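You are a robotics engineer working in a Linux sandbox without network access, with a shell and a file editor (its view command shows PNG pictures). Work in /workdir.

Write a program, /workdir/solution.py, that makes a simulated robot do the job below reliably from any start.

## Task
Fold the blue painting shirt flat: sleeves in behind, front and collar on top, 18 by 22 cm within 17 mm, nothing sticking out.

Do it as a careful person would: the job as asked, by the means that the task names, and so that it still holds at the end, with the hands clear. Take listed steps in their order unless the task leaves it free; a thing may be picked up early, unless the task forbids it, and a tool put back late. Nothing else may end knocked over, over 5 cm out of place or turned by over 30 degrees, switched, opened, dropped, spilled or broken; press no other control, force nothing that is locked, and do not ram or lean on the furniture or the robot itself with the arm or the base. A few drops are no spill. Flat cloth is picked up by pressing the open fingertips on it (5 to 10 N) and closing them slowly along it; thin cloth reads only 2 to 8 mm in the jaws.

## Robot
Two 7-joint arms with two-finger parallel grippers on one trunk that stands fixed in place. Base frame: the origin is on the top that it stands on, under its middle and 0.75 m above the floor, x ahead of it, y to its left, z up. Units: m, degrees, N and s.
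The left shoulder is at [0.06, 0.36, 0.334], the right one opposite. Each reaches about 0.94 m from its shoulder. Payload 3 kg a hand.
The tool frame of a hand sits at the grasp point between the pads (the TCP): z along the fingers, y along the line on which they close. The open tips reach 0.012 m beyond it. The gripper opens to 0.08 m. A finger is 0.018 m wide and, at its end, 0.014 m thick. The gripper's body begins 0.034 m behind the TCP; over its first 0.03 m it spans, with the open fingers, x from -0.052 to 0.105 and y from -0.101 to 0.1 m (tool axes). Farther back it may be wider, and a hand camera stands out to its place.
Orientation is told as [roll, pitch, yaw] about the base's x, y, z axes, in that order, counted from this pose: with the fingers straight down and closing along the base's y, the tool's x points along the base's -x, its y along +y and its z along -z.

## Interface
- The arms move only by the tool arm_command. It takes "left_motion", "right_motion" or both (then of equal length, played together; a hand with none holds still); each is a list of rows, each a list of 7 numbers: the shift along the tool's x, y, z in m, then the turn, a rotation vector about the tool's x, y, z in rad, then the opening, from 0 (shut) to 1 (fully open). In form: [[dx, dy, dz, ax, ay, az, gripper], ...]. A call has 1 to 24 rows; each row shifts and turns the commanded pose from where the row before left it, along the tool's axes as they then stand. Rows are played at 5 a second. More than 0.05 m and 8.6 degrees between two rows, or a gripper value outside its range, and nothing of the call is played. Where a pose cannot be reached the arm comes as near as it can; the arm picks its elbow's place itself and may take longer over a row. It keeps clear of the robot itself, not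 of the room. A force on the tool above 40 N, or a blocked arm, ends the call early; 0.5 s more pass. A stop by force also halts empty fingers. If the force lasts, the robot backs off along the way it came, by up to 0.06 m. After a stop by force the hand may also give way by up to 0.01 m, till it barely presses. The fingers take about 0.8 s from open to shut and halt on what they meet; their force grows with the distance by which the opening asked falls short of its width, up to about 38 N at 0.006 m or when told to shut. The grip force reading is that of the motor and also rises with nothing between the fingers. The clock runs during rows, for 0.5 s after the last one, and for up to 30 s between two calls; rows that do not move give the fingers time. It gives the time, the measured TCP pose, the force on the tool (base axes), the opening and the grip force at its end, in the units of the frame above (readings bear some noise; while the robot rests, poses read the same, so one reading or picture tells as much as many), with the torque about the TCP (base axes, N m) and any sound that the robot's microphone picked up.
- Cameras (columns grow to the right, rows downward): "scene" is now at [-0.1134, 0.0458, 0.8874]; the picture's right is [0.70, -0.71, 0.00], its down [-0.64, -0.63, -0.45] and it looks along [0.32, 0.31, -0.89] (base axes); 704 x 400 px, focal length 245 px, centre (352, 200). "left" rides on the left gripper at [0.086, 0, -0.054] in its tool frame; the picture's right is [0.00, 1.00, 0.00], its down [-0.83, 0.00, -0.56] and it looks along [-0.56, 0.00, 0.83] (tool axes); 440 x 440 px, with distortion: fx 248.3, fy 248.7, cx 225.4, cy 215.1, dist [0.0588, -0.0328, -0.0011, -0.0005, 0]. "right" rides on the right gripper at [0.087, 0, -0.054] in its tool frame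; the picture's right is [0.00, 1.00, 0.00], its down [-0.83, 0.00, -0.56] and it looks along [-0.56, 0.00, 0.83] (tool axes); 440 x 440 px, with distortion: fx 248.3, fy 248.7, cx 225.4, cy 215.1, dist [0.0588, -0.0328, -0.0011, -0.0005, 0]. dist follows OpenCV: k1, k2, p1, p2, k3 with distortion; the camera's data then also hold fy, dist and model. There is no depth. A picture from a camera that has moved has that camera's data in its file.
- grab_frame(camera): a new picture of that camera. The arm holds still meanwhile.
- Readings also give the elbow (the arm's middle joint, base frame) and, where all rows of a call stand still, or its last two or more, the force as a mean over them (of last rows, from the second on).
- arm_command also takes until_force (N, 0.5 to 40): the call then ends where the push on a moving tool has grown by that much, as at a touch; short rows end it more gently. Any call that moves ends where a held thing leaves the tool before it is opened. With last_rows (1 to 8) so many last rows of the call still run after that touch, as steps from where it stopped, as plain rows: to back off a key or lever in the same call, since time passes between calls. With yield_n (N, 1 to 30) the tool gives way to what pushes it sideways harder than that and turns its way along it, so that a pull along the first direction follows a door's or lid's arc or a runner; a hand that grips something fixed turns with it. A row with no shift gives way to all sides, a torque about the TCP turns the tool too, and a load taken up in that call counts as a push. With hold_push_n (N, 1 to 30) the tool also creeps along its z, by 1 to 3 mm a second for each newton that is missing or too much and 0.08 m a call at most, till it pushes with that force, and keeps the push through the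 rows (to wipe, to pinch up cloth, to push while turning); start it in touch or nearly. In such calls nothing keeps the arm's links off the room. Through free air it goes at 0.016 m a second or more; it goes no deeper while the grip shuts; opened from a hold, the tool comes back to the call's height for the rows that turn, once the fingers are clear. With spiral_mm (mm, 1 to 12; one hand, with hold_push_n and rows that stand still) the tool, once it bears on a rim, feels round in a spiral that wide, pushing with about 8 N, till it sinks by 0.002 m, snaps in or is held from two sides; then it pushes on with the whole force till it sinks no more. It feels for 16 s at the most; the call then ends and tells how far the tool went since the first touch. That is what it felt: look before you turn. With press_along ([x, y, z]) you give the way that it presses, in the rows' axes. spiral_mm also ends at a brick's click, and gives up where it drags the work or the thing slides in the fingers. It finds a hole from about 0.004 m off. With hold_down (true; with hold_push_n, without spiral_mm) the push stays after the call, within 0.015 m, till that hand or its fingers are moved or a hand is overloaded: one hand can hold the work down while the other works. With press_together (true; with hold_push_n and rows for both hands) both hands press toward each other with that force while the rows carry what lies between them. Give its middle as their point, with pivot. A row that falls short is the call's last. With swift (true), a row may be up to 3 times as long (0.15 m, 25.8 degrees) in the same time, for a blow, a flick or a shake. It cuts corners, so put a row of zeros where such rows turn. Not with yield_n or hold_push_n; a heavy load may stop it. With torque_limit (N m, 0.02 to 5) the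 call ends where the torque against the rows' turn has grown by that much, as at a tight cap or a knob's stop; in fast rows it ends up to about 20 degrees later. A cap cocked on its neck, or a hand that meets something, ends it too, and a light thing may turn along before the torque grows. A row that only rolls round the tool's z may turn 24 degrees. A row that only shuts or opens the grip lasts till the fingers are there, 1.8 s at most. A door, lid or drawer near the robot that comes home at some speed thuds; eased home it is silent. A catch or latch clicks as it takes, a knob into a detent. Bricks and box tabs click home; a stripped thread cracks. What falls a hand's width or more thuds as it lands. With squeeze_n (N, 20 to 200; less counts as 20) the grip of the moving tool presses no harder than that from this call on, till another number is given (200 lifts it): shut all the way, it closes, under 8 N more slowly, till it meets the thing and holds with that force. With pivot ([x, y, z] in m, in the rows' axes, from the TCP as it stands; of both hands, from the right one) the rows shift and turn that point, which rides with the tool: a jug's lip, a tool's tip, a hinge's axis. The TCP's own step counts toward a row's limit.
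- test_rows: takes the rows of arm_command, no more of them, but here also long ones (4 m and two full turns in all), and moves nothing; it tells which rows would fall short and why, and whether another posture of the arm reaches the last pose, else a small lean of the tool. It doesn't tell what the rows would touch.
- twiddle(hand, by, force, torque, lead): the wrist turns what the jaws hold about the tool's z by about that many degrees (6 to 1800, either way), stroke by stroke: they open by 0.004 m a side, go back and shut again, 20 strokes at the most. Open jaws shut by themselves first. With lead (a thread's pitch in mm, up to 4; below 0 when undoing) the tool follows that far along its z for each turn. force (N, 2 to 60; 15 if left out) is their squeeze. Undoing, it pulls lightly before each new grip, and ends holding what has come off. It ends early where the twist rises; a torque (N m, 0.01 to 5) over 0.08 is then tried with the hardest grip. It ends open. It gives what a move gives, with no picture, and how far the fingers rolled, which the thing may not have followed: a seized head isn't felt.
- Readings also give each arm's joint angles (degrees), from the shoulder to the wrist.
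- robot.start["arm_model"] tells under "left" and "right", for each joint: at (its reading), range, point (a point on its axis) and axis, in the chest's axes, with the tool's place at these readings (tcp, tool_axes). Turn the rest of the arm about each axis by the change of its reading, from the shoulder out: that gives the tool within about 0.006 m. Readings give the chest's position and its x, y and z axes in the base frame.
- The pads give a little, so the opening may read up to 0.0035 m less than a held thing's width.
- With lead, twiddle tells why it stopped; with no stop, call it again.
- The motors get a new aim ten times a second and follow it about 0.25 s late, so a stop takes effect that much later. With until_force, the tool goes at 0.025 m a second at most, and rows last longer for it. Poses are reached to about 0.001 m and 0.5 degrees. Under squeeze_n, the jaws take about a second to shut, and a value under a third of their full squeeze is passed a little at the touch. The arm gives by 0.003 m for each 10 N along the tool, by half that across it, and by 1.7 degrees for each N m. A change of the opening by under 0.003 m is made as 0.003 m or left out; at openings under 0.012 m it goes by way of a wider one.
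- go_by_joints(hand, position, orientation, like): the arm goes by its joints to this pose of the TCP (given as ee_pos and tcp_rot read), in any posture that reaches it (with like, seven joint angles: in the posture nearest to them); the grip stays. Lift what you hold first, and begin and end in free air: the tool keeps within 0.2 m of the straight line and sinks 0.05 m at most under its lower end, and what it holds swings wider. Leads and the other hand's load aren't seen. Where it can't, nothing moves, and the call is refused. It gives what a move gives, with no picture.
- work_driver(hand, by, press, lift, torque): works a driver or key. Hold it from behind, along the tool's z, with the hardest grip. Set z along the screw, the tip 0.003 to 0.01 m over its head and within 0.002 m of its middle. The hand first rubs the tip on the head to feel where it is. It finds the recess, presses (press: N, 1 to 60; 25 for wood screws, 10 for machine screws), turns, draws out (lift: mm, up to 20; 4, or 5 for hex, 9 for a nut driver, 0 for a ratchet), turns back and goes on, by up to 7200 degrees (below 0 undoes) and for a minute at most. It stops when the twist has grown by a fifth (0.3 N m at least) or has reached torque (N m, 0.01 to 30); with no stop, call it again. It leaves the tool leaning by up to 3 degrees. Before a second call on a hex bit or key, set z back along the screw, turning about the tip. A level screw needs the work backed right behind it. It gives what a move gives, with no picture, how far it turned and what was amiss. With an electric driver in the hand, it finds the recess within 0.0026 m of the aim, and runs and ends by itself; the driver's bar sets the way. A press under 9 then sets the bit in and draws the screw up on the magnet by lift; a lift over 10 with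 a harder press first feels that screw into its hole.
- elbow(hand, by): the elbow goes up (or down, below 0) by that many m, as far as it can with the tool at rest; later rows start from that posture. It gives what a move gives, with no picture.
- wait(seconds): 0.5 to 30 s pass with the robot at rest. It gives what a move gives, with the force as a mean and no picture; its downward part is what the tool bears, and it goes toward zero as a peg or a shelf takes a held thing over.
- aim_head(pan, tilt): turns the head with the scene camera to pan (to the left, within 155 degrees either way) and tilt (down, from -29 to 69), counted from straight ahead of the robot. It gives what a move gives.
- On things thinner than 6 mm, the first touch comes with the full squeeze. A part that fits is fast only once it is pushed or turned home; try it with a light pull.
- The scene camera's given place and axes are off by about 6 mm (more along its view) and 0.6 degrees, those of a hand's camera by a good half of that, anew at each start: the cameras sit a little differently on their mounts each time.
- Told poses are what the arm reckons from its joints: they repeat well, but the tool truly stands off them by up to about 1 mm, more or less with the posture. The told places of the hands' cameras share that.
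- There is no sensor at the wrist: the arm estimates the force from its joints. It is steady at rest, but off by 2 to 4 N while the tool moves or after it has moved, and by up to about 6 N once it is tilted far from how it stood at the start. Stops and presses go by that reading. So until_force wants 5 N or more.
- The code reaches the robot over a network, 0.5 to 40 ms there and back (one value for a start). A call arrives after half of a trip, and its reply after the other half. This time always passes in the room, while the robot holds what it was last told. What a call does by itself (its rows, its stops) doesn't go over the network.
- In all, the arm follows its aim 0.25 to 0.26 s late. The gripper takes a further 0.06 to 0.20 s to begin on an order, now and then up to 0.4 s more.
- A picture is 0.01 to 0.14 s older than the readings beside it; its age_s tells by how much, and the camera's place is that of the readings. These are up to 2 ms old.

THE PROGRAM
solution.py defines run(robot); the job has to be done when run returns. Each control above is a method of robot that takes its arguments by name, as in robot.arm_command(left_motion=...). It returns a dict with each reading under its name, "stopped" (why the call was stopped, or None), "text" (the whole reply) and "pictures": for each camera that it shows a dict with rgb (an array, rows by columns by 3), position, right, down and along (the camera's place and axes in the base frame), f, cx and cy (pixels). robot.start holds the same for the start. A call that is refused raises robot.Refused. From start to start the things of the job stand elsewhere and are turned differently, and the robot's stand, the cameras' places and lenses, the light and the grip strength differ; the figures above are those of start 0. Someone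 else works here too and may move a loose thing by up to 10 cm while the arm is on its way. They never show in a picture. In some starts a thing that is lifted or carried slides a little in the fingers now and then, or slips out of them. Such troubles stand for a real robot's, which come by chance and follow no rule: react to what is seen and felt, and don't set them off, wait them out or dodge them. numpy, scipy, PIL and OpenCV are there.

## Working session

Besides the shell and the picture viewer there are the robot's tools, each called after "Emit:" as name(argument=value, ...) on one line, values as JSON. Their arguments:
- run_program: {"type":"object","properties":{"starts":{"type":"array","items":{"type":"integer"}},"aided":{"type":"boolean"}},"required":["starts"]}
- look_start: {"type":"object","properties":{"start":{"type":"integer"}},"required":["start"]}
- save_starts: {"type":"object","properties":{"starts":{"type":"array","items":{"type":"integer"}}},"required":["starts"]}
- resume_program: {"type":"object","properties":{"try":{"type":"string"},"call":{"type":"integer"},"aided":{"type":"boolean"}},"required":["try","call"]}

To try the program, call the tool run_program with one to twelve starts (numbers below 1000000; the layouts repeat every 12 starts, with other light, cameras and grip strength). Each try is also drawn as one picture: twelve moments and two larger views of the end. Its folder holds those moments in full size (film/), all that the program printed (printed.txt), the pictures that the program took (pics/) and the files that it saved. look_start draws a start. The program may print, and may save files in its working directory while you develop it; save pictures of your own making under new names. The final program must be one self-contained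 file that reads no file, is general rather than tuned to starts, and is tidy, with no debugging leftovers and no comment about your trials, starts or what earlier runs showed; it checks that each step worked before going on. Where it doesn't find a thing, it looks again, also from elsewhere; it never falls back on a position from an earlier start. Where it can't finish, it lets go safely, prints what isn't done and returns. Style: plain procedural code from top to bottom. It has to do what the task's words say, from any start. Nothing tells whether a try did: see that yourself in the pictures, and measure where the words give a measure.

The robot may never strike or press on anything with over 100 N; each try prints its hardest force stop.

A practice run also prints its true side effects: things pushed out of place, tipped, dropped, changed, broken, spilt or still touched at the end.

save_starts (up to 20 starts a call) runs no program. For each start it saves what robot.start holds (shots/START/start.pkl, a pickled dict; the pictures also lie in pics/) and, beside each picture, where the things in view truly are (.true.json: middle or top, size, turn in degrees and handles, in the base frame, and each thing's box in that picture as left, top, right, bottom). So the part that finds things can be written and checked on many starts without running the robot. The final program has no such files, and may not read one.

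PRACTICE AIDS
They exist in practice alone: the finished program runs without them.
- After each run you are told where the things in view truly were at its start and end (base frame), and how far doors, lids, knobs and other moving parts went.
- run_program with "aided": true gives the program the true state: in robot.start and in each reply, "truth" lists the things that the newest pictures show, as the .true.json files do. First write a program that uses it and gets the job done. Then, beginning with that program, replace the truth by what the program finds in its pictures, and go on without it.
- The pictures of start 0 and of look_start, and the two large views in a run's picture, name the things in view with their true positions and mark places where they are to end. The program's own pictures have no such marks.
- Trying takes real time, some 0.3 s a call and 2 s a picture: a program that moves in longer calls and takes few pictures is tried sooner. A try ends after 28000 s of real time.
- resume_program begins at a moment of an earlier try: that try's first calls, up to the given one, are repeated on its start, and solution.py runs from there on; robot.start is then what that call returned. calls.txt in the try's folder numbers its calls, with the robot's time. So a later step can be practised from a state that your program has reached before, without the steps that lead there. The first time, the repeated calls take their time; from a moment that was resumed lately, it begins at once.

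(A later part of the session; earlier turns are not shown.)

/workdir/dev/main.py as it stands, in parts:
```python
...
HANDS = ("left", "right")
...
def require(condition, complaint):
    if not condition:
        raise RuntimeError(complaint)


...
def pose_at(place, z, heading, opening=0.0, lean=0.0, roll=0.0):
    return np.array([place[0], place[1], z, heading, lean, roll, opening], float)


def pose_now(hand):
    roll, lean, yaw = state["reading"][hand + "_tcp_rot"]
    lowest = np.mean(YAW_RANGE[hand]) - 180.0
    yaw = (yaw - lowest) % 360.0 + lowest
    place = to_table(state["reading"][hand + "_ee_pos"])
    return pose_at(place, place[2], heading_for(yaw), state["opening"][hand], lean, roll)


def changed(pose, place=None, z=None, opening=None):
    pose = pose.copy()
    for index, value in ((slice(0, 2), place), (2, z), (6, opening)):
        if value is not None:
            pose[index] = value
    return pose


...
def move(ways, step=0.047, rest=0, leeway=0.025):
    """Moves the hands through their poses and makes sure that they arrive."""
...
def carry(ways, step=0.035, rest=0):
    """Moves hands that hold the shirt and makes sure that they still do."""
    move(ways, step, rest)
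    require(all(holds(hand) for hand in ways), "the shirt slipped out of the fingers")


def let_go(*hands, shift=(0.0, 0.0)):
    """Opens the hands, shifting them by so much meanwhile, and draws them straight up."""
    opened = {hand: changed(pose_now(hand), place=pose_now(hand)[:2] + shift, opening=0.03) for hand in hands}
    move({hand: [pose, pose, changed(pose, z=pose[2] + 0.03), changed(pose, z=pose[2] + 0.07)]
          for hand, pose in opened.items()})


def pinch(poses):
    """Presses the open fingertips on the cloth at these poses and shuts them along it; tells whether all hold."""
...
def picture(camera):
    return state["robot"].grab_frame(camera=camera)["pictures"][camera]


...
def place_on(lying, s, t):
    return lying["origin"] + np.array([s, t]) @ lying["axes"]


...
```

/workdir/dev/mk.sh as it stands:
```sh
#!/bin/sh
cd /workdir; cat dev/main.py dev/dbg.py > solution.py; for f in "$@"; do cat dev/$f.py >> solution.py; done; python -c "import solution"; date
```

```bash
cd /workdir && sed -n 520,840p dev/main.py
```

```text
    for _ in range(3):
        go_to("right", view)
        shirt = cloth_on_table(picture("right"))
        require(shirt, "the shirt's far end is not to be seen")
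        on_table = shirt["outline"][shirt["outline"][:, 1] > 0.012]
        require(len(on_table), "the shirt's far end hangs over the table's edge")
        if take_tip("right", shirt, tip_toward(on_table, unit(heading))):
            return
    raise RuntimeError("the shirt's far end could not be picked up")


def hold_up():
    """Holds the shirt up before the head's camera, taut between the hands, and tells how it hangs."""
    middle, across = to_table([0.35, -0.01]), heading_for(-90.0)
    raised = {hand: changed(pose_now(hand), z=max(pose_now(hand)[2], 0.11)) for hand in HANDS}
    carry(through(raised, pair(middle, 0.52, np.clip(span_now(), 0.24, 0.42), across)), step=0.04)
    command(rows_through(through(pair(middle, 0.52, SHIRT_SPAN, across)), 0.012), until_force=5)
    carry(through(pair(middle, 0.52, span_now() - 0.012, across)), rest=2)
    return cloth_between_hands()


def hangs_by_sleeves(hanging):
    """Whether the body hangs down at its full width, midway between the hands."""
    middle, depth = hanging["span"] / 2, hanging["depth"]
    body = area_within(hanging["inside"], (middle - 0.12, depth - 0.15), (middle + 0.12, depth - 0.07))
    return hanging["span"] > 0.41 and 0.29 < depth < 0.42 and body > 0.93 * 0.24 * 0.08


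def shows_front(hanging):
    middle = hanging["span"] / 2
    return area_within(hanging["pale"], (middle - 0.06, 0.04), (middle + 0.06, 0.22)) > 0.0008


def lay_out_lower_edge(hanging):
    """Lays the lowest part of the held shirt flat by the free edge, and the rest behind it."""
    span, depth = hanging["span"], np.clip(hanging["depth"], 0.22, 0.47)
    u, leans = 0.105 + max(span, 0.44) / 2, (20, 20)
    carry(through(pair((u, 0.05), depth + 0.05, span, 0, leans)), rest=2)
    carry(through(pair((u, 0.06), depth, span, 0, leans), pair((u, 0.10), depth - 0.02, span, 0, leans),
                  pair((u - 0.01, 0.20), depth - 0.13, max(span - 0.04, 0.23), 0, leans),
                  pair((u - 0.02, 0.21), 0.07, max(span - 0.1, 0.23), 0, (10, 10))))


def sags_by_right_hand(hanging):
    """Whether the shirt hangs lowest near the right hand, as it does when that hand holds a corner of the hem."""
    return hanging["span"] > 0.41 and tip_toward(hanging["outline"], unit(90))[0] < hanging["span"] / 2


def lay_out_hem(shirt):
    """Regrasps the shirt till it hangs by its sleeves with the front to the robot, and lays its hem out.

    Held by a sleeve and the hem's opposite corner, the shirt's lowest tip is the other sleeve.
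    Held by both sleeves with its back to the robot, the left hand has to take the right hand's sleeve.
    """
    wanted = None
    while time_is_left():
        take_first_tip(shirt, wanted)
        trail_from_left_hand()
        take_far_end(view_pose((0.22, 0.14), 0.30), 170)
        hanging = hold_up()
        lay_out_lower_edge(hanging)
        if not hangs_by_sleeves(hanging) and sags_by_right_hand(hanging):
            let_go("right")
            take_far_end(view_pose((0.24, 0.08), 0.32), -110)
            hanging = hold_up()
            lay_out_lower_edge(hanging)
        right_sleeve = pose_now("right")[:2]
        let_go(*HANDS)
        if hangs_by_sleeves(hanging) and shows_front(hanging):
            return
        shirt = survey()
        wanted = right_sleeve if hangs_by_sleeves(hanging) else tip_toward(shirt["outline"], unit(-90))
    raise RuntimeError("the sleeves were not found")


def take_hem():
    """Pinches both corners of the edge that lies nearest to the table's free edge."""
    for inset in (0.008, 0.012, 0.016):
        outline = survey()["outline"]
        left, right = tip_toward(outline, unit(-60)), tip_toward(outline, unit(-120))
        width, across = np.linalg.norm(left - right), heading_of(left - right)
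        require(abs(width - SHIRT_WIDTH) < 0.05 and abs(across) < 20, "the hem does not lie open")
        middle = (left + right) / 2 + inset * unit(across + 90)
        poses = {hand: changed(pose, opening=EDGE_OPENING)
                 for hand, pose in pair(middle, 0.014, width - 0.028, across, (12, 0)).items()}
        for hand in HANDS:
            approach(hand, poses[hand])
        if pinch(poses):
            return middle, across
    raise RuntimeError("the hem could not be picked up")


def lay_flat(middle, across):
    """Lifts the shirt by its hem and draws it down flat on its front, with the hem toward the wall."""
    span, start = SHIRT_WIDTH - 0.032, np.array([0.36, 0.21])
    turns = [pair(middle + share * (start - middle), 0.47, span, across + share * (-90 - across), (0, 22 * share))
             for share in (0.33, 0.67, 1.0)]
    carry(through(pair(middle, 0.05, span_now(), across, (12, 0)),
                  pair(middle + (0, 0.06), 0.40, span, across), *turns), step=0.04)
    for hand in HANDS:
        swing(hand, turns[-1][hand])
    way = [(0.36, 0.47, 22), (0.5, 0.46, 22), (0.5, 0.425, 22), (0.48, 0.39, 22), (0.3, 0.21, 32), (0.115, 0.032, 15)]
    carry(through(*(pair((u, start[1]), z, span, -90, (0, lean)) for u, z, lean in way)), step=0.048)
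    let_go(*HANDS)


# ---------------------------------------------------------------- folding

def lengthwise(shirt):
    """The shirt in its own frame, or None: s runs from the hem to the collar, t from its far side to its near one."""
    outline = shirt["outline"]
    lowest = np.percentile(outline[:, 0], 5)
    band = outline[(outline[:, 0] > lowest + 0.04) & (outline[:, 0] < lowest + 0.22)]
    if len(band) < 300:
        return None
    (far, along), (near, along_near) = (fit_line(band[sign * (band[:, 1] - band[:, 1].mean()) >= 0])
                                        for sign in (-1, 1))
    heading, near_heading = (heading_of(line * np.sign(line[0])) for line in (along, along_near))
    if abs(heading) > 8 or abs(near_heading - heading) > 9:
        return None
    axes = np.array([unit(heading), unit(heading + 90)])
    width, local = (near - far) @ axes[1], (outline - far) @ axes.T
    hem = local[(local[:, 0] < 0) & (np.abs(local[:, 1] - width / 2) < 0.4 * width), 0]
    if len(hem) == 0:
        return None
    origin = far + np.median(hem) * axes[0]
    lying = {name: (shirt[name] - origin) @ axes.T for name in ("outline", "inside", "pale")}
    return dict(lying, origin=origin, axes=axes, heading=heading, width=width, length=lying["outline"][:, 0].max())


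def place_on(lying, s, t):
    return lying["origin"] + np.array([s, t]) @ lying["axes"]


def edge_at(lying, axis, value, sign):
    """How far the shirt reaches, one way or the other, where its s (axis 0) or t (axis 1) has this value."""
    inside = lying["inside"]
    reach = inside[np.abs(inside[:, axis] - value) < 0.004, 1 - axis]
    require(len(reach), "the shirt does not lie as it should")
    return sign * (sign * reach).max()


def side_spots(lying, sign, middle, limit, deeper):
    """Where to pinch a side, as s and t: the right hand by the hem, the left one high on the sleeve."""
    upper = lying["inside"][lying["inside"][:, 0] > 0.33]
    t = middle + sign * min((sign * (upper[:, 1] - middle)).max() - 0.012, limit) - sign * deeper
    return {"left": np.array([edge_at(lying, 1, t - sign * 0.012, 1) - 0.022, t]),
            "right": np.array([0.018, edge_at(lying, 0, 0.025, sign) - sign * (EDGE_INSET + deeper)])}


def arc_over(starts, ends):
    """Carries both hands over from their starts to their ends, and lets go there."""
    ways = {}
    for hand in HANDS:
        stretch = ends[hand] - starts[hand]
        ways[hand] = [changed(pose_now(hand), place=starts[hand] + (1 - np.cos(angle)) / 2 * stretch,
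                              z=0.02 + 0.009 * angle / np.pi + 0.4 * np.linalg.norm(stretch) * np.sin(angle))
                      for angle in np.linspace(0, np.pi, 9)[1:]]
    carry(ways, step=0.03)
    let_go(*HANDS)


def fold_far_side(lying, deeper):
    """Draws the shirt by its far side to where the rest can be reached, and folds that side over."""
    middle = lying["width"] / 2
    spots = side_spots(lying, -1, middle, min(0.2, place_on(lying, 0.35, middle)[1] - 0.024), deeper)
    poses = {hand: pose_at(place_on(lying, *spots[hand]), 0.016, lying["heading"], EDGE_OPENING) for hand in HANDS}
    for hand in HANDS:
        approach(hand, poses[hand])
    require(pinch(poses), "the far side could not be picked up")
    crease, origin = middle - STRIP_WIDTH / 2, np.array([0.088, 0.115 - middle])
    held = {hand: spots[hand] + (0, EDGE_OPENING / 2) for hand in HANDS}
    starts = {hand: origin + held[hand] for hand in HANDS}
    carry({hand: [changed(pose_now(hand), z=0.024), pose_at(starts[hand], 0.024, 0)] for hand in HANDS}, step=0.015)
    arc_over(starts, {hand: origin + (held[hand][0], 2 * crease - held[hand][1]) for hand in HANDS})


def fold_near_side(lying, deeper):
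    """Folds the near side over; the slack makes up for the cloth that each pinch gathers."""
    spots = side_spots(lying, 1, STRIP_WIDTH / 2, 0.205, deeper)
    poses = {hand: pose_at(place_on(lying, *spots[hand]), 0.016, lying["heading"] + turn, EDGE_OPENING)
             for hand, turn in zip(HANDS, (-160, 0))}
    go_to("right", changed(poses["right"], z=0.1))
    approach("left", poses["left"])
    require(pinch(poses), "the near side could not be picked up")
    held = {hand: spots[hand] - (0, EDGE_OPENING / 2) for hand in HANDS}
    arc_over({hand: place_on(lying, *held[hand]) for hand in HANDS},
             {hand: place_on(lying, held[hand][0], 2 * STRIP_WIDTH + slack - held[hand][1])
              for hand, slack in zip(HANDS, (0.03, 0.006))})


def fold_in_half(lying, deeper):
    """Takes the shoulders over to the hem, on a way that keeps the lifted part hanging straight down."""
    sides = {sign: edge_at(lying, 0, 0.39, sign) for sign in (-1, 1)}
    askew = sum(edge_at(lying, 0, 0.05, sign) - sides[sign] for sign in sides) / 2
    poses, ways = {}, {}
    for hand, sign, aside in (("left", -1, (-0.18, -0.08)), ("right", 1, (-0.04, 0.08))):
        t = sides[sign] - sign * 0.014
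        s = edge_at(lying, 1, t, 1) - 0.022 - deeper
        heading = lying["heading"] + sign * 90
        # The roll makes the outer fingertip bear on the collar, though the inner one stands on more layers.
        poses[hand] = pose_at(place_on(lying, s, t), 0.018, heading, 0.028, roll=-sign * 5)
        approach(hand, changed(poses[hand], place=poses[hand][:2] + aside))
        held = s - 0.012
        stretch = 2 * held - lying["length"] - 0.006
        ways[hand] = [pose_at(place_on(lying, held - share * stretch, t + share * askew), z + rise * stretch,
                              heading, roll=sign * roll)
                      for share, rise, z, roll in ((0.02, 0.06, 0.02, 0), (0.42, 0.45, 0.02, 20),
                                                   (0.58, 0.45, 0.02, 20), (1.0, 0.0, 0.033, 0))]
        ways[hand][-1][0] = max(ways[hand][-1][0], 0.116)
    require(pinch(poses), "the shoulders could not be picked up")
    carry(ways, step=0.025)
    let_go(*HANDS, shift=(-0.01, 0.0))
    move({hand: [changed(pose_now(hand), place=pose_now(hand)[:2] + (0.11, aside), z=0.15)]
          for hand, aside in zip(HANDS, (-0.06, 0.05))})


# ---------------------------------------------------------------- checking

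def box_of(shirt):
    """The least rectangle round the shirt: its middle, its width and length, and how far bits stick out each way."""
    middle, _, angle = cv2.minAreaRect((shirt["outline"] / PIXEL).astype(np.float32))
    local = shirt["inside"] @ np.array([unit(angle), unit(angle + 90)]).T
    local = local[:, np.argsort(np.ptp(local, axis=0))]
    proud = []
    for axis in (0, 1):
        bands = np.floor(local[:, 1 - axis] / 0.005)
        reaches = np.array([[(sign * local[bands == band, axis]).max() for band in np.unique(bands)]
                            for sign in (-1, 1)])
        proud.append((reaches.max(axis=1) - np.percentile(reaches, 70, axis=1)).max())
    return np.array(middle) * PIXEL, np.ptp(local, axis=0), proud


def is_folded():
    """Looks closely at the bundle: it has its size, nothing sticks out and the print lies on top."""
    go_to("left", view_pose((0.23, 0.1), 0.42))
    shirt = cloth_on_table(picture("left"), 0.012)
    if not shirt:
        return False
    middle, size, proud = box_of(shirt)
    return (np.abs(size - FOLDED_SIZE).max() < TOLERANCE - 0.003 and max(proud) < 0.012
            and area_of(shirt["inside"]) > 0.7 * size.prod()
            and area_within(shirt["pale"], middle - (0.1, 0.07), middle + (0.1, 0.07)) > 0.003)


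def lies_as(stage, shirt):
    """Whether the shirt lies as it should at a stage, within the reach of the next one."""
    if stage == FOLDED:
        return area_of(shirt["inside"]) < 0.05 and is_folded()
    lying = lengthwise(shirt)
    widths = {FLAT: (0.3, 0.34), ONE_SIDE_IN: (0.228, 0.272), BOTH_SIDES_IN: (0.16, 0.195)}[stage]
    if not (lying and widths[0] < lying["width"] < widths[1] and abs(lying["length"] - SHIRT_LENGTH) < 0.025
            and 0.055 < lying["origin"][0] < 0.125 and 0.01 < lying["origin"][1] < 0.09):
        return False
    low, high = (0.03, 0.02), (0.35, lying["width"] - 0.02)
    if area_within(lying["pale"], low, high) > 0.0005:
        return False
    if stage == FLAT:
        return area_of(lying["inside"]) > 0.128
    if stage == ONE_SIDE_IN:
        return lying["outline"][:, 1].min() > -0.01
    _, size, proud = box_of(shirt)
    return abs(size[0] - FOLDED_SIZE[0]) < TOLERANCE - 0.003 and proud[0] < 0.012


def stage_reached(aim, shirt):
    """The stage aimed at if the shirt lies so, else the one before it if it still lies so, else a heap."""
    for stage in (aim, aim - 1):
        if stage > HEAP and lies_as(stage, shirt):
            return stage
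    return HEAP


# ---------------------------------------------------------------- the job

def advance(stage, shirt, misses):
    """Takes the shirt a stage further; after a miss it is pinched a little deeper."""
    if stage == HEAP:
        lay_out_hem(shirt)
        lay_flat(*take_hem())
    else:
        fold = {FLAT: fold_far_side, ONE_SIDE_IN: fold_near_side, BOTH_SIDES_IN: fold_in_half}[stage]
        fold(lengthwise(shirt), 0.003 * misses)


def fold_shirt():
    """Looks at the shirt and takes it a stage further till it is folded; a spoilt fold is begun anew."""
    aim, misses = HEAP, 0
    for _ in range(MOST_STEPS):
        try:
            put_down()
            shirt = survey()
            stage = stage_reached(aim, shirt)
            if stage == FOLDED:
                return True
            misses = misses + 1 if stage == aim - 1 else 0
            if misses > 3:
                stage, misses = HEAP, 0
            if stage == HEAP and not time_is_left():
                break
            aim = stage + 1
            advance(stage, shirt, misses)
        except (RuntimeError, state["robot"].Refused) as trouble:
            print("Trying again:", trouble)
    return False


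def run(robot):
    state.update(robot=robot, reading=robot.start, opening={hand: FULL_OPENING for hand in HANDS})
    try:
        find_table()
        if fold_shirt():
            print("The shirt is folded.")
            return
        print("Not done: the shirt is not folded as asked.")
        put_down()
    except (RuntimeError, robot.Refused) as trouble:
        print("Not done: the shirt is not folded as asked;", trouble)
        command({hand: [[0, 0, 0, 0, 0, 0, 0.4]] * 4 for hand in HANDS})
```

```bash
cd /workdir && grep -l "other arm" runs/02[3-9]*/log.txt runs/03*/log.txt; grep -h "other arm" runs/02[3-9]*/log.txt runs/03*/log.txt | cut -c1-330; echo; for d in runs/032_start*; do echo $d; grep -A8 "STAGE 3 -> 3" $d/log.txt | grep -E "n=(2[0-4]|1[5-9]|[1-9]) +\|" | tail -2 | cut -c1-200; done
```

```text
runs/028_start15/log.txt
runs/032_start28/log.txt
216.6/882 n=4  | l 0.506 0.058 0.071 -91 F[0 0 1] w29.9 g0 J[-26   2  57 172] e0.72 | r 0.502 0.197 0.085 89 F[-1  2  0] w29.7 g0 J[ 63  15   7 144] e0.36  SHORT r as the arm can: row 4 (row 4: the arm would meet the other arm; short by 0.014 m and 0.0 degrees)
226.2/1306 n=22  | l 0.338 0.060 0.166 -93 F[0 1 1] w1.9 g45 J[ -4  16  52 130 -14  60] e0.66 | r 0.333 0.201 0.163 88 F[ 1 -1  0] w3.1 g45 J[ 19 -14  29 161  45  39] e0.33  SHORT r as the arm can: row 10 (row 10: the arm would meet the other arm; short by 0.014 m and 1.0 degrees)

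runs/032_start24
213.1/1333 n=4  | l 0.122 0.062 0.100 -91 F[ 0  1 -1] w29.6 g0 J[ -3  56  51  92 -50  58] e0.56 | r 0.128 0.203 0.099 89 F[0 2 0] w30.0 g0 J[ 18  14   6 140  -3  26] e0.24 
214.9/1337 n=3  | l 0.231 0.002 0.151 -91 F[-2  1  0] w29.6 g0 J[-26  40  61 116 -46  52] e0.66 | r 0.238 0.252 0.150 89 F[ 1 -1  1] w30.0 g0 J[ 24  -4  13 155   2  29] e0.30 
runs/032_start25
218.9/1166 n=4  | l 0.110 0.070 0.100 -90 F[ 0 -1 -1] w30.1 g0 J[  3  58  48  84 -47  60] e0.55 | r 0.131 0.221 0.101 90 F[ 0 -1  1] w30.4 g0 J[ 17  13   6 143  -4  24] e0.24 
221.0/1167 n=3  | l 0.220 0.010 0.151 -90 F[ 0 -1 -1] w30.1 g0 J[-19  40  56 111 -42  52] e0.65 | r 0.241 0.271 0.151 90 F[ 1 -1  1] w30.4 g0 J[ 23  -6  13 158   3  28] e0.31 
runs/032_start26
268.4/1410 n=4  | l 0.111 0.080 0.101 -93 F[ 0 -1  1] w30.0 g0 J[  3  57  48  86 -47  59] e0.55 | r 0.113 0.213 0.099 87 F[ 0 -1 -1] w29.5 g0 J[ 14  15   7 140  -3  25] e0.23 
269.6/1413 n=3  | l 0.221 0.021 0.150 -93 F[-2 -1  0] w30.0 g0 J[-19  39  56 113 -43  51] e0.65 | r 0.223 0.263 0.150 87 F[0 0 0] w29.5 g0 J[ 20  -4  13 156   2  28] e0.30 
runs/032_start27
225.2/1321 n=4  | l 0.112 0.064 0.101 -90 F[0 0 0] w30.1 g0 J[  2  58  51  88 -50  60] e0.55 | r 0.120 0.189 0.101 90 F[-1  1 -1] w30.4 g0 J[ 14  12   8 145  -4  24] e0.23 
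226.3/1323 n=3  | l 0.222 0.005 0.149 -90 F[0 1 0] w30.1 g0 J[-21  41  61 115 -47  53] e0.64 | r 0.231 0.238 0.150 90 F[-1 -1  0] w30.4 g0 J[ 21  -8  15 160   4  28] e0.30 
runs/032_start28
216.2/1249 n=6  | l 0.490 0.058 0.032 -92 F[1 0 1] w26.7 g0 J[ 57  15 -18 169 -31 -10] e0.64 | r 0.481 0.200 0.031 87 F[ 0 -2 -1] w27.3 g0 J[ 67  19   4 151 -24  14] e0.36 
226.2/1306 n=22  | l 0.338 0.060 0.166 -93 F[0 1 1] w1.9 g45 J[ -4  16  52 130 -14  60] e0.66 | r 0.333 0.201 0.163 88 F[ 1 -1  0] w3.1 g45 J[ 19 -14  29 161  45  39] e0.33  SHORT r as the arm can: ro
runs/032_start29
213.1/1237 n=4  | l 0.115 0.055 0.098 -88 F[2 0 0] w29.9 g0 J[ 17  48  30  90 -28  51] e0.54 | r 0.119 0.209 0.101 92 F[2 0 2] w29.9 g0 J[ 11  10   9 148  -5  22] e0.24 
214.2/1243 n=3  | l 0.225 -0.004 0.150 -88 F[3 0 0] w29.9 g0 J[  1  27  35 117 -22  43] e0.63 | r 0.229 0.259 0.150 92 F[1 0 1] w29.9 g0 J[ 19 -11  16 163   6  28] e0.32 
runs/032_start30
217.9/1197 n=4  | l 0.113 0.066 0.103 -89 F[1 0 0] w30.0 g0 J[  0  56  49  89 -48  58] e0.55 | r 0.123 0.214 0.103 91 F[ 0 -1  0] w30.2 g0 J[ 19  13   4 142  -3  25] e0.24 
219.8/1202 n=3  | l 0.223 0.006 0.149 -89 F[-1  0  0] w30.0 g0 J[-22  40  58 114 -44  52] e0.65 | r 0.233 0.264 0.149 91 F[1 0 0] w30.2 g0 J[ 26  -5  11 157   1  28] e0.29 
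runs/032_start31
246.4/1219 n=4  | l 0.111 0.082 0.102 -92 F[-1 -1  1] w30.2 g0 J[ 22  48  32  89 -30  51] e0.53 | r 0.126 0.219 0.100 88 F[0 0 1] w30.2 g0 J[ 36   2 -18 160   2  18] e0.26 
248.0/1224 n=3  | l 0.221 0.023 0.150 -92 F[-1 -2  1] w30.2 g0 J[  6  27  38 118 -24  43] e0.62 | r 0.236 0.269 0.151 88 F[-1  0  2] w30.2 g0 J[ 54 -25 -29 174 -24  30] e0.25 
runs/032_start32
217.5/1271 n=4  | l 0.122 0.058 0.101 -91 F[ 2 -1 -2] w29.9 g0 J[ -2  55  49  91 -47  57] e0.56 | r 0.121 0.195 0.099 90 F[ 1  0 -1] w29.9 g0 J[ 19  16   5 138  -3  26] e0.23 
218.8/1278 n=3  | l 0.232 -0.001 0.150 -91 F[1 0 0] w29.9 g0 J[-25  39  58 116 -43  51] e0.66 | r 0.232 0.244 0.150 90 F[0 0 1] w29.9 g0 J[ 25  -2  11 152   1  30] e0.29 
runs/032_start33
212.8/1132 n=4  | l 0.125 0.063 0.100 -89 F[-1  0  0] w29.8 g0 J[ -1  55  49  90 -47  57] e0.56 | r 0.127 0.190 0.103 91 F[0 1 1] w29.5 g0 J[ 19  16   5 137  -4  27] e0.24 
213.9/1138 n=3  | l 0.236 0.003 0.150 -89 F[ 0 -1  0] w29.8 g0 J[-24  38  58 115 -43  51] e0.66 | r 0.237 0.241 0.150 91 F[0 0 1] w29.5 g0 J[ 25  -1  11 152   0  29] e0.29 
runs/032_start34
225.2/1210 n=4  | l 0.120 0.054 0.102 -88 F[ 1 -1  0] w30.2 g0 J[  0  54  47  89 -46  57] e0.56 | r 0.122 0.202 0.099 92 F[ 1  0 -2] w30.2 g0 J[ 17  15   6 140  -4  26] e0.23 
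226.3/1213 n=3  | l 0.231 -0.006 0.150 -88 F[1 0 1] w30.2 g0 J[-22  38  56 114 -42  50] e0.66 | r 0.232 0.253 0.150 92 F[ 0 -1  0] w30.2 g0 J[ 23  -3  13 154   1  29] e0.29 
runs/032_start35
223.2/1283 n=4  | l 0.118 0.065 0.102 -91 F[1 1 0] w30.3 g0 J[  0  56  49  90 -48  58] e0.56 | r 0.129 0.205 0.101 89 F[-1 -1 -1] w29.6 g0 J[ 17  14   7 140  -4  26] e0.23 
224.3/1289 n=3  | l 0.228 0.006 0.149 -91 F[0 1 0] w30.3 g0 J[-23  39  58 115 -44  51] e0.65 | r 0.239 0.254 0.149 89 F[-1  0  0] w29.6 g0 J[ 24  -3  14 154   2  29] e0.29 
```

```bash
cd /workdir && python dev/tv.py 032 left -1: 4 0.0007 0.04,0.36,0.0,0.27; ls runs/032_start33; ls runs/032_start33/film; cat dev/resume.py; cat dev/mkres.py
```

```text
12
calls.txt
film
film.png
log.txt
pics
printed.txt
solution.py
00_0s.png
01_16s.png
02_30s.png
03_54s.png
04_61s.png
05_79s.png
06_94s.png
07_113s.png
08_136s.png
09_170s.png
10_191s.png
11_222s.png

TABLES = {('028_start12', 186.8): [0.7331072152503844, -0.10418426457161485, 134.98594565138174], ('028_start13', 239.2): [0.7260199666837102, -0.1019958975879112, 135.06874799888354], ('028_start14', 190.5): [0.7386427532963977, -0.1064215653508828, 135.1550133734427], ('028_start15', 193.2): [0.7063166272273431, -0.13631664196918147, 135.00000482967317], ('028_start16', 193.0): [0.6637613214436463, -0.17380855027851652, 134.9648641262306], ('028_start17', 188.7): [0.7023407034805776, -0.13982850211614728, 134.65530173775386], ('028_start18', 193.6): [0.7396800940315547, -0.10424960177764198, 135.24385335008205], ('028_start20', 224.1): [0.7403819253587047, -0.09702055428444564, 135.18707288892992], ('028_start21', 192.1): [0.7371371398300451, -0.09972244414798606, 135.31171105668545], ('028_start22', 192.9): [0.7355360017407323, -0.10374806699762223, 134.79743342868957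], ('028_start23', 189.7): [0.7364219294049723, -0.09985685283441385, 135.07757181674555]}
AIM = 3
def begin(robot):
    state.update(robot=robot, reading=robot.start, opening={hand: 0.03 for hand in HANDS})
    key = min(TABLES, key=lambda k: abs(k[1] - robot.start['clock']))
    print('RESUMED', key, robot.start['clock'])
    state['try'] = key[0]
    set_table(np.array(TABLES[key][:2]), TABLES[key][2])
def _run(robot):
    begin(robot)
    aim = AIM
    for _ in range(STEPS):
        shirt = survey()
        stage = stage_reached(aim, shirt)
        if stage == FOLDED or _ == STEPS - 1: return
        aim = stage + 1
        try:
            advance(stage, shirt)
        except RuntimeError:
            put_down()
STEPS = 2
"""mkres.py RUN 'STAGE 3 -> 3' aim -> dev/resume.py and the call numbers"""
import sys,glob,re
run,tag,aim=sys.argv[1],sys.argv[2],int(sys.argv[3])
tables={}
for d in sorted(glob.glob(f'/workdir/runs/{run}_*'),key=lambda d:int(d.split('start')[-1])):
    L=open(d+'/log.txt').read().split('\n')
    idx=[i for i,l in enumerate(L) if l.startswith(tag)]
    if not idx: continue
    t=[l for l in L if l.startswith('TABLE')][-1]
    v=[float(x) for x in re.findall(r'-?\d+\.\d+(?:e-?\d+)?',t)]
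    i=idx[0]
    while not re.match(r'\s*\d+\.\d/',L[i]): i-=1
    clock=float(L[i].split('/')[0])
    calls=[l.split() for l in open(d+'/calls.txt') if l[0].isdigit()]
    c=min((c for c in calls if c[3]!='grab_frame'),key=lambda c:abs(float(c[1])-clock))
    tables[(d.split('/')[-1],clock)]=v
    print(d.split('/')[-1],'call',c[0],clock)
open('/workdir/dev/resume.py','w').write(f'''
TABLES = {tables!r}
AIM = {aim}
def begin(robot):
    state.update(robot=robot, reading=robot.start, opening={{hand: 0.03 for hand in HANDS}})
    key = min(TABLES, key=lambda k: abs(k[1] - robot.start['clock']))
    print('RESUMED', key, robot.start['clock'])
    state['try'] = key[0]
    set_table(np.array(TABLES[key][:2]), TABLES[key][2])
def _run(robot):
    begin(robot)
    aim = AIM
    for _ in range(STEPS):
        shirt = survey()
        stage = stage_reached(aim, shirt)
        if stage == FOLDED or _ == STEPS - 1: return
        aim = stage + 1
        try:
            advance(stage, shirt, 0)
        except RuntimeError:
            put_down()
STEPS = {5-aim}
''')
```

View /workdir/pics/m1.png

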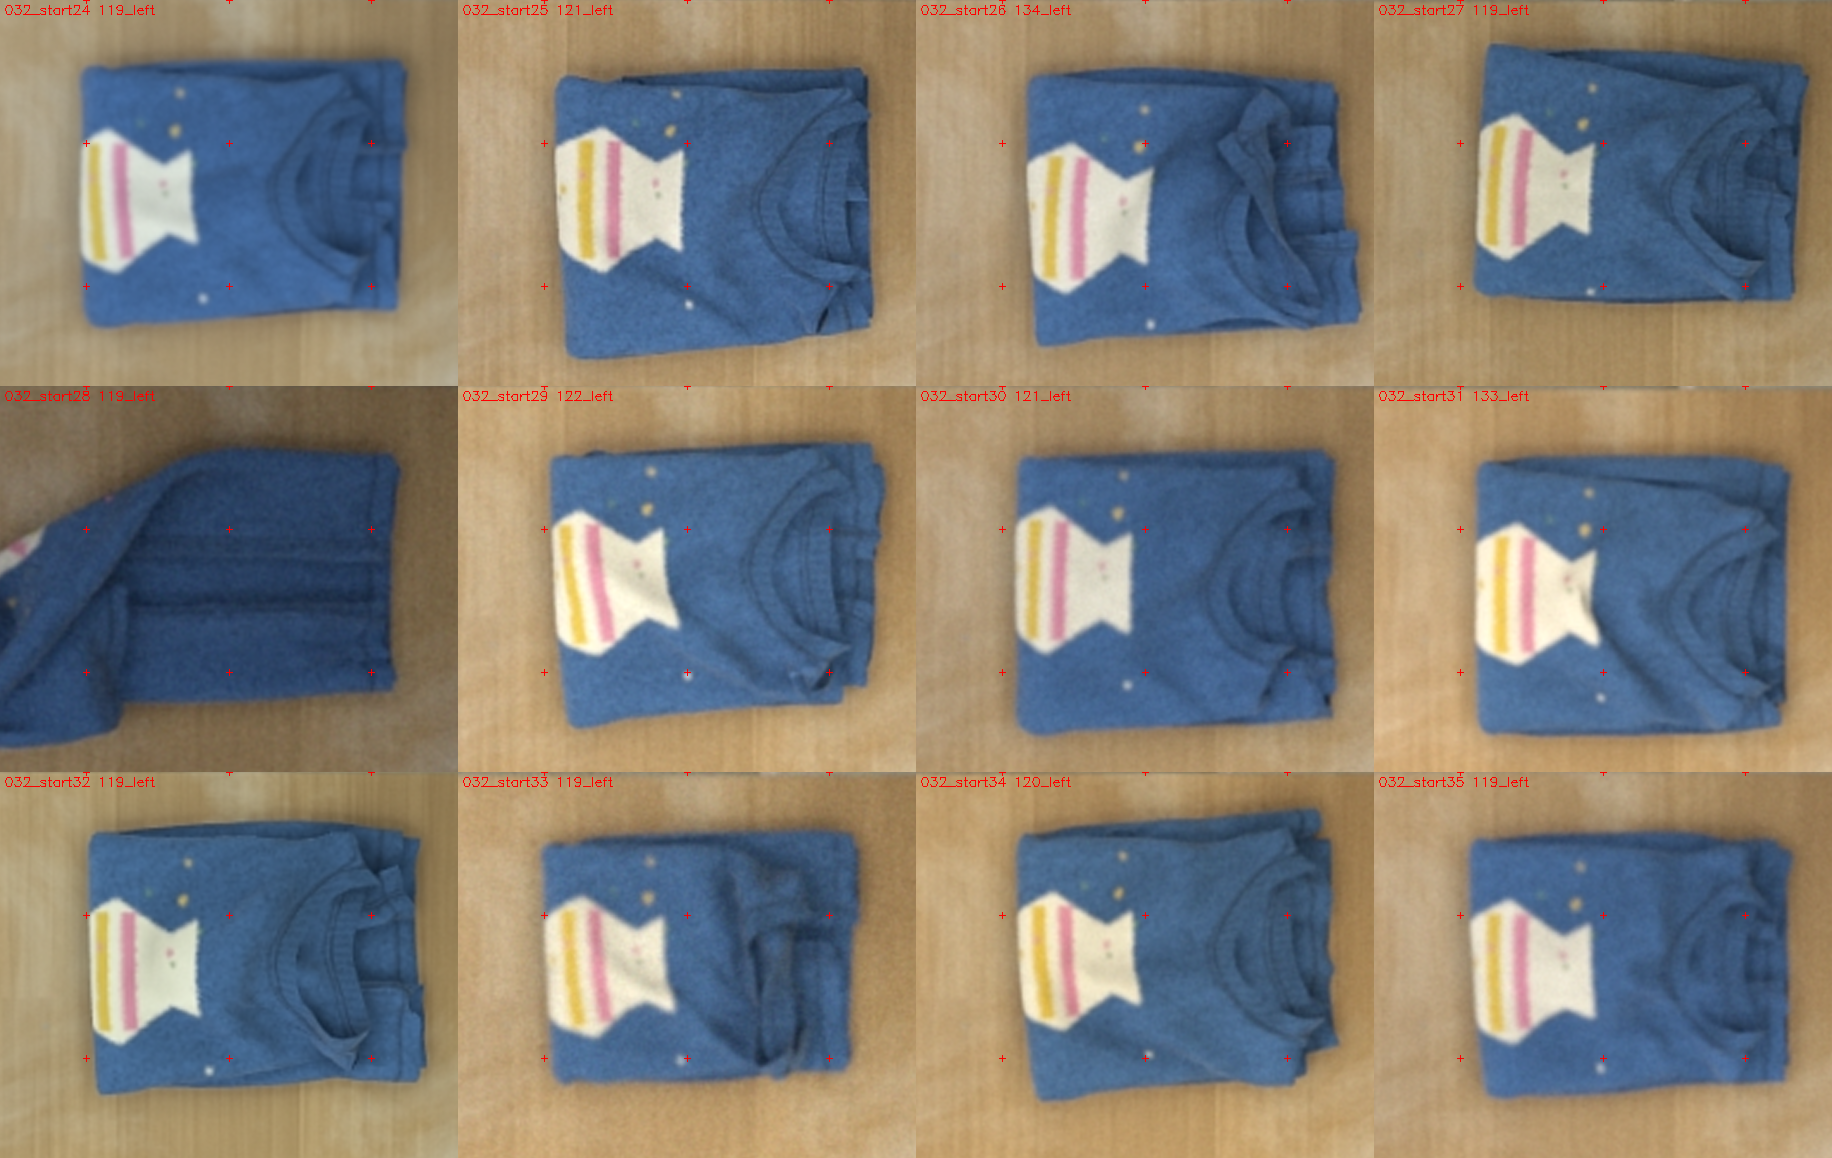

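View /workdir/runs/032_start33/film.png

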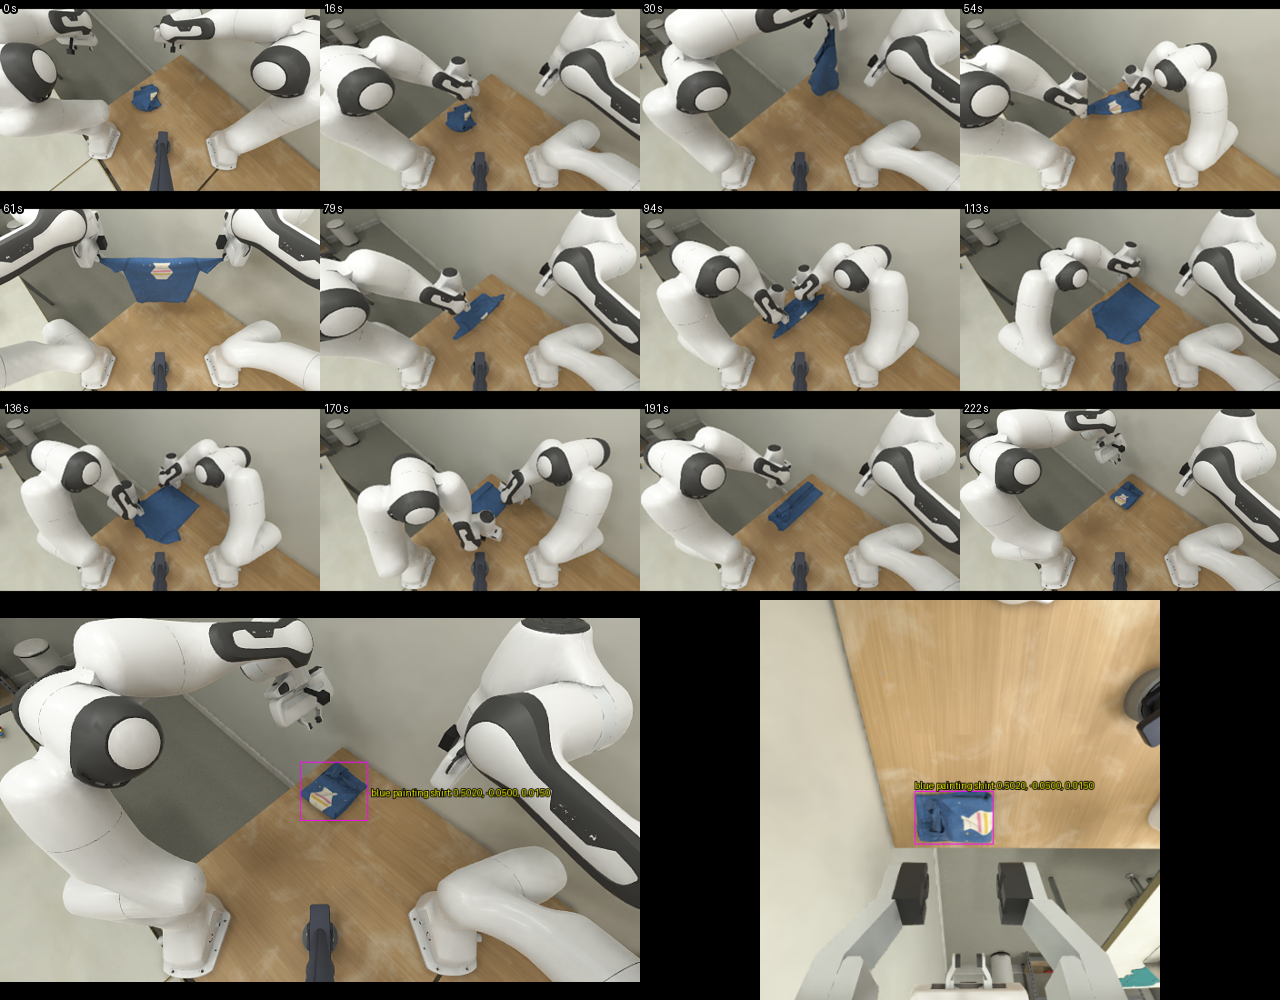

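```bash
cd /workdir && cp dev/main.py dev/main_032.py && python - <<'E'
s=open('dev/main.py').read()
s=s.replace('''def let_go(*hands, shift=(0.0, 0.0)):
    """Opens the hands, shifting them by so much meanwhile, and draws them straight up."""
    opened = {hand: changed(pose_now(hand), place=pose_now(hand)[:2] + shift, opening=0.03) for hand in hands}
''','''def let_go(*hands):
    """Opens the hands and draws them straight up."""
    opened = {hand: changed(pose_now(hand), opening=0.03) for hand in hands}
''')
old=s[s.index('        stretch = 2 * held - lying["length"] - 0.006'):s.index('# ---------------------------------------------------------------- checking')]
new='''        stretch = 2 * held - lying["length"]
        ways[hand] = [pose_at(place_on(lying, held - share * stretch, t + share * askew), z + rise * stretch,
                              heading, lean=-10 * tilt, roll=sign * 20 * tilt)
                      for share, rise, z, tilt in ((0.02, 0.06, 0.02, 0), (0.42, 0.45, 0.02, 1),
                                                   (0.58, 0.45, 0.02, 1), (1.0, 0.0, 0.033, 0))]
        ways[hand][-1][0] = max(ways[hand][-1][0], 0.116)
    require(pinch(poses), "the shoulders could not be picked up")
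    carry(ways, step=0.025)
    brush_collar_down()


'''
s=s.replace(old,new)
s=s.replace('''def fold_in_half(lying, deeper):''','''def brush_collar_down():
    """Lets go of the shoulders and sweeps on toward the wall, which unrolls the edge that was pinched."""
    opened = {hand: changed(pose_now(hand), opening=0.02) for hand in HANDS}
    move({hand: [pose, changed(pose, place=(0.097, pose[1]), z=0.048), changed(pose, place=(0.097, pose[1]), z=0.1)]
          for hand, pose in opened.items()}, step=0.012)
    move({hand: [changed(pose_now(hand), place=pose_now(hand)[:2] + (0.125, aside), z=0.15)]
          for hand, aside in zip(HANDS, (-0.06, 0.05))})


def fold_in_half(lying, deeper):''')
open('dev/main.py','w').write(s)
E
cat > dev/rel.py <<'E'

def brush_collar_down():
    opened = {hand: changed(pose_now(hand), opening=0.02) for hand in HANDS}
    look = lambda: [picture(h) for h in HANDS]
    look()
    move({hand: [pose] for hand, pose in opened.items()}, step=0.012)
    look()
    move({hand: [changed(pose, place=(0.097, pose[1]), z=0.048)] for hand, pose in opened.items()}, step=0.012)
    look()
    move({hand: [changed(pose, place=(0.097, pose[1]), z=0.1)] for hand, pose in opened.items()}, step=0.012)
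    look()
    move({hand: [changed(pose_now(hand), place=pose_now(hand)[:2] + (0.125, aside), z=0.15)]
          for hand, aside in zip(HANDS, (-0.06, 0.05))})
E
dev/mk.sh short rel
```

```text
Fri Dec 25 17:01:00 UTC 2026
```

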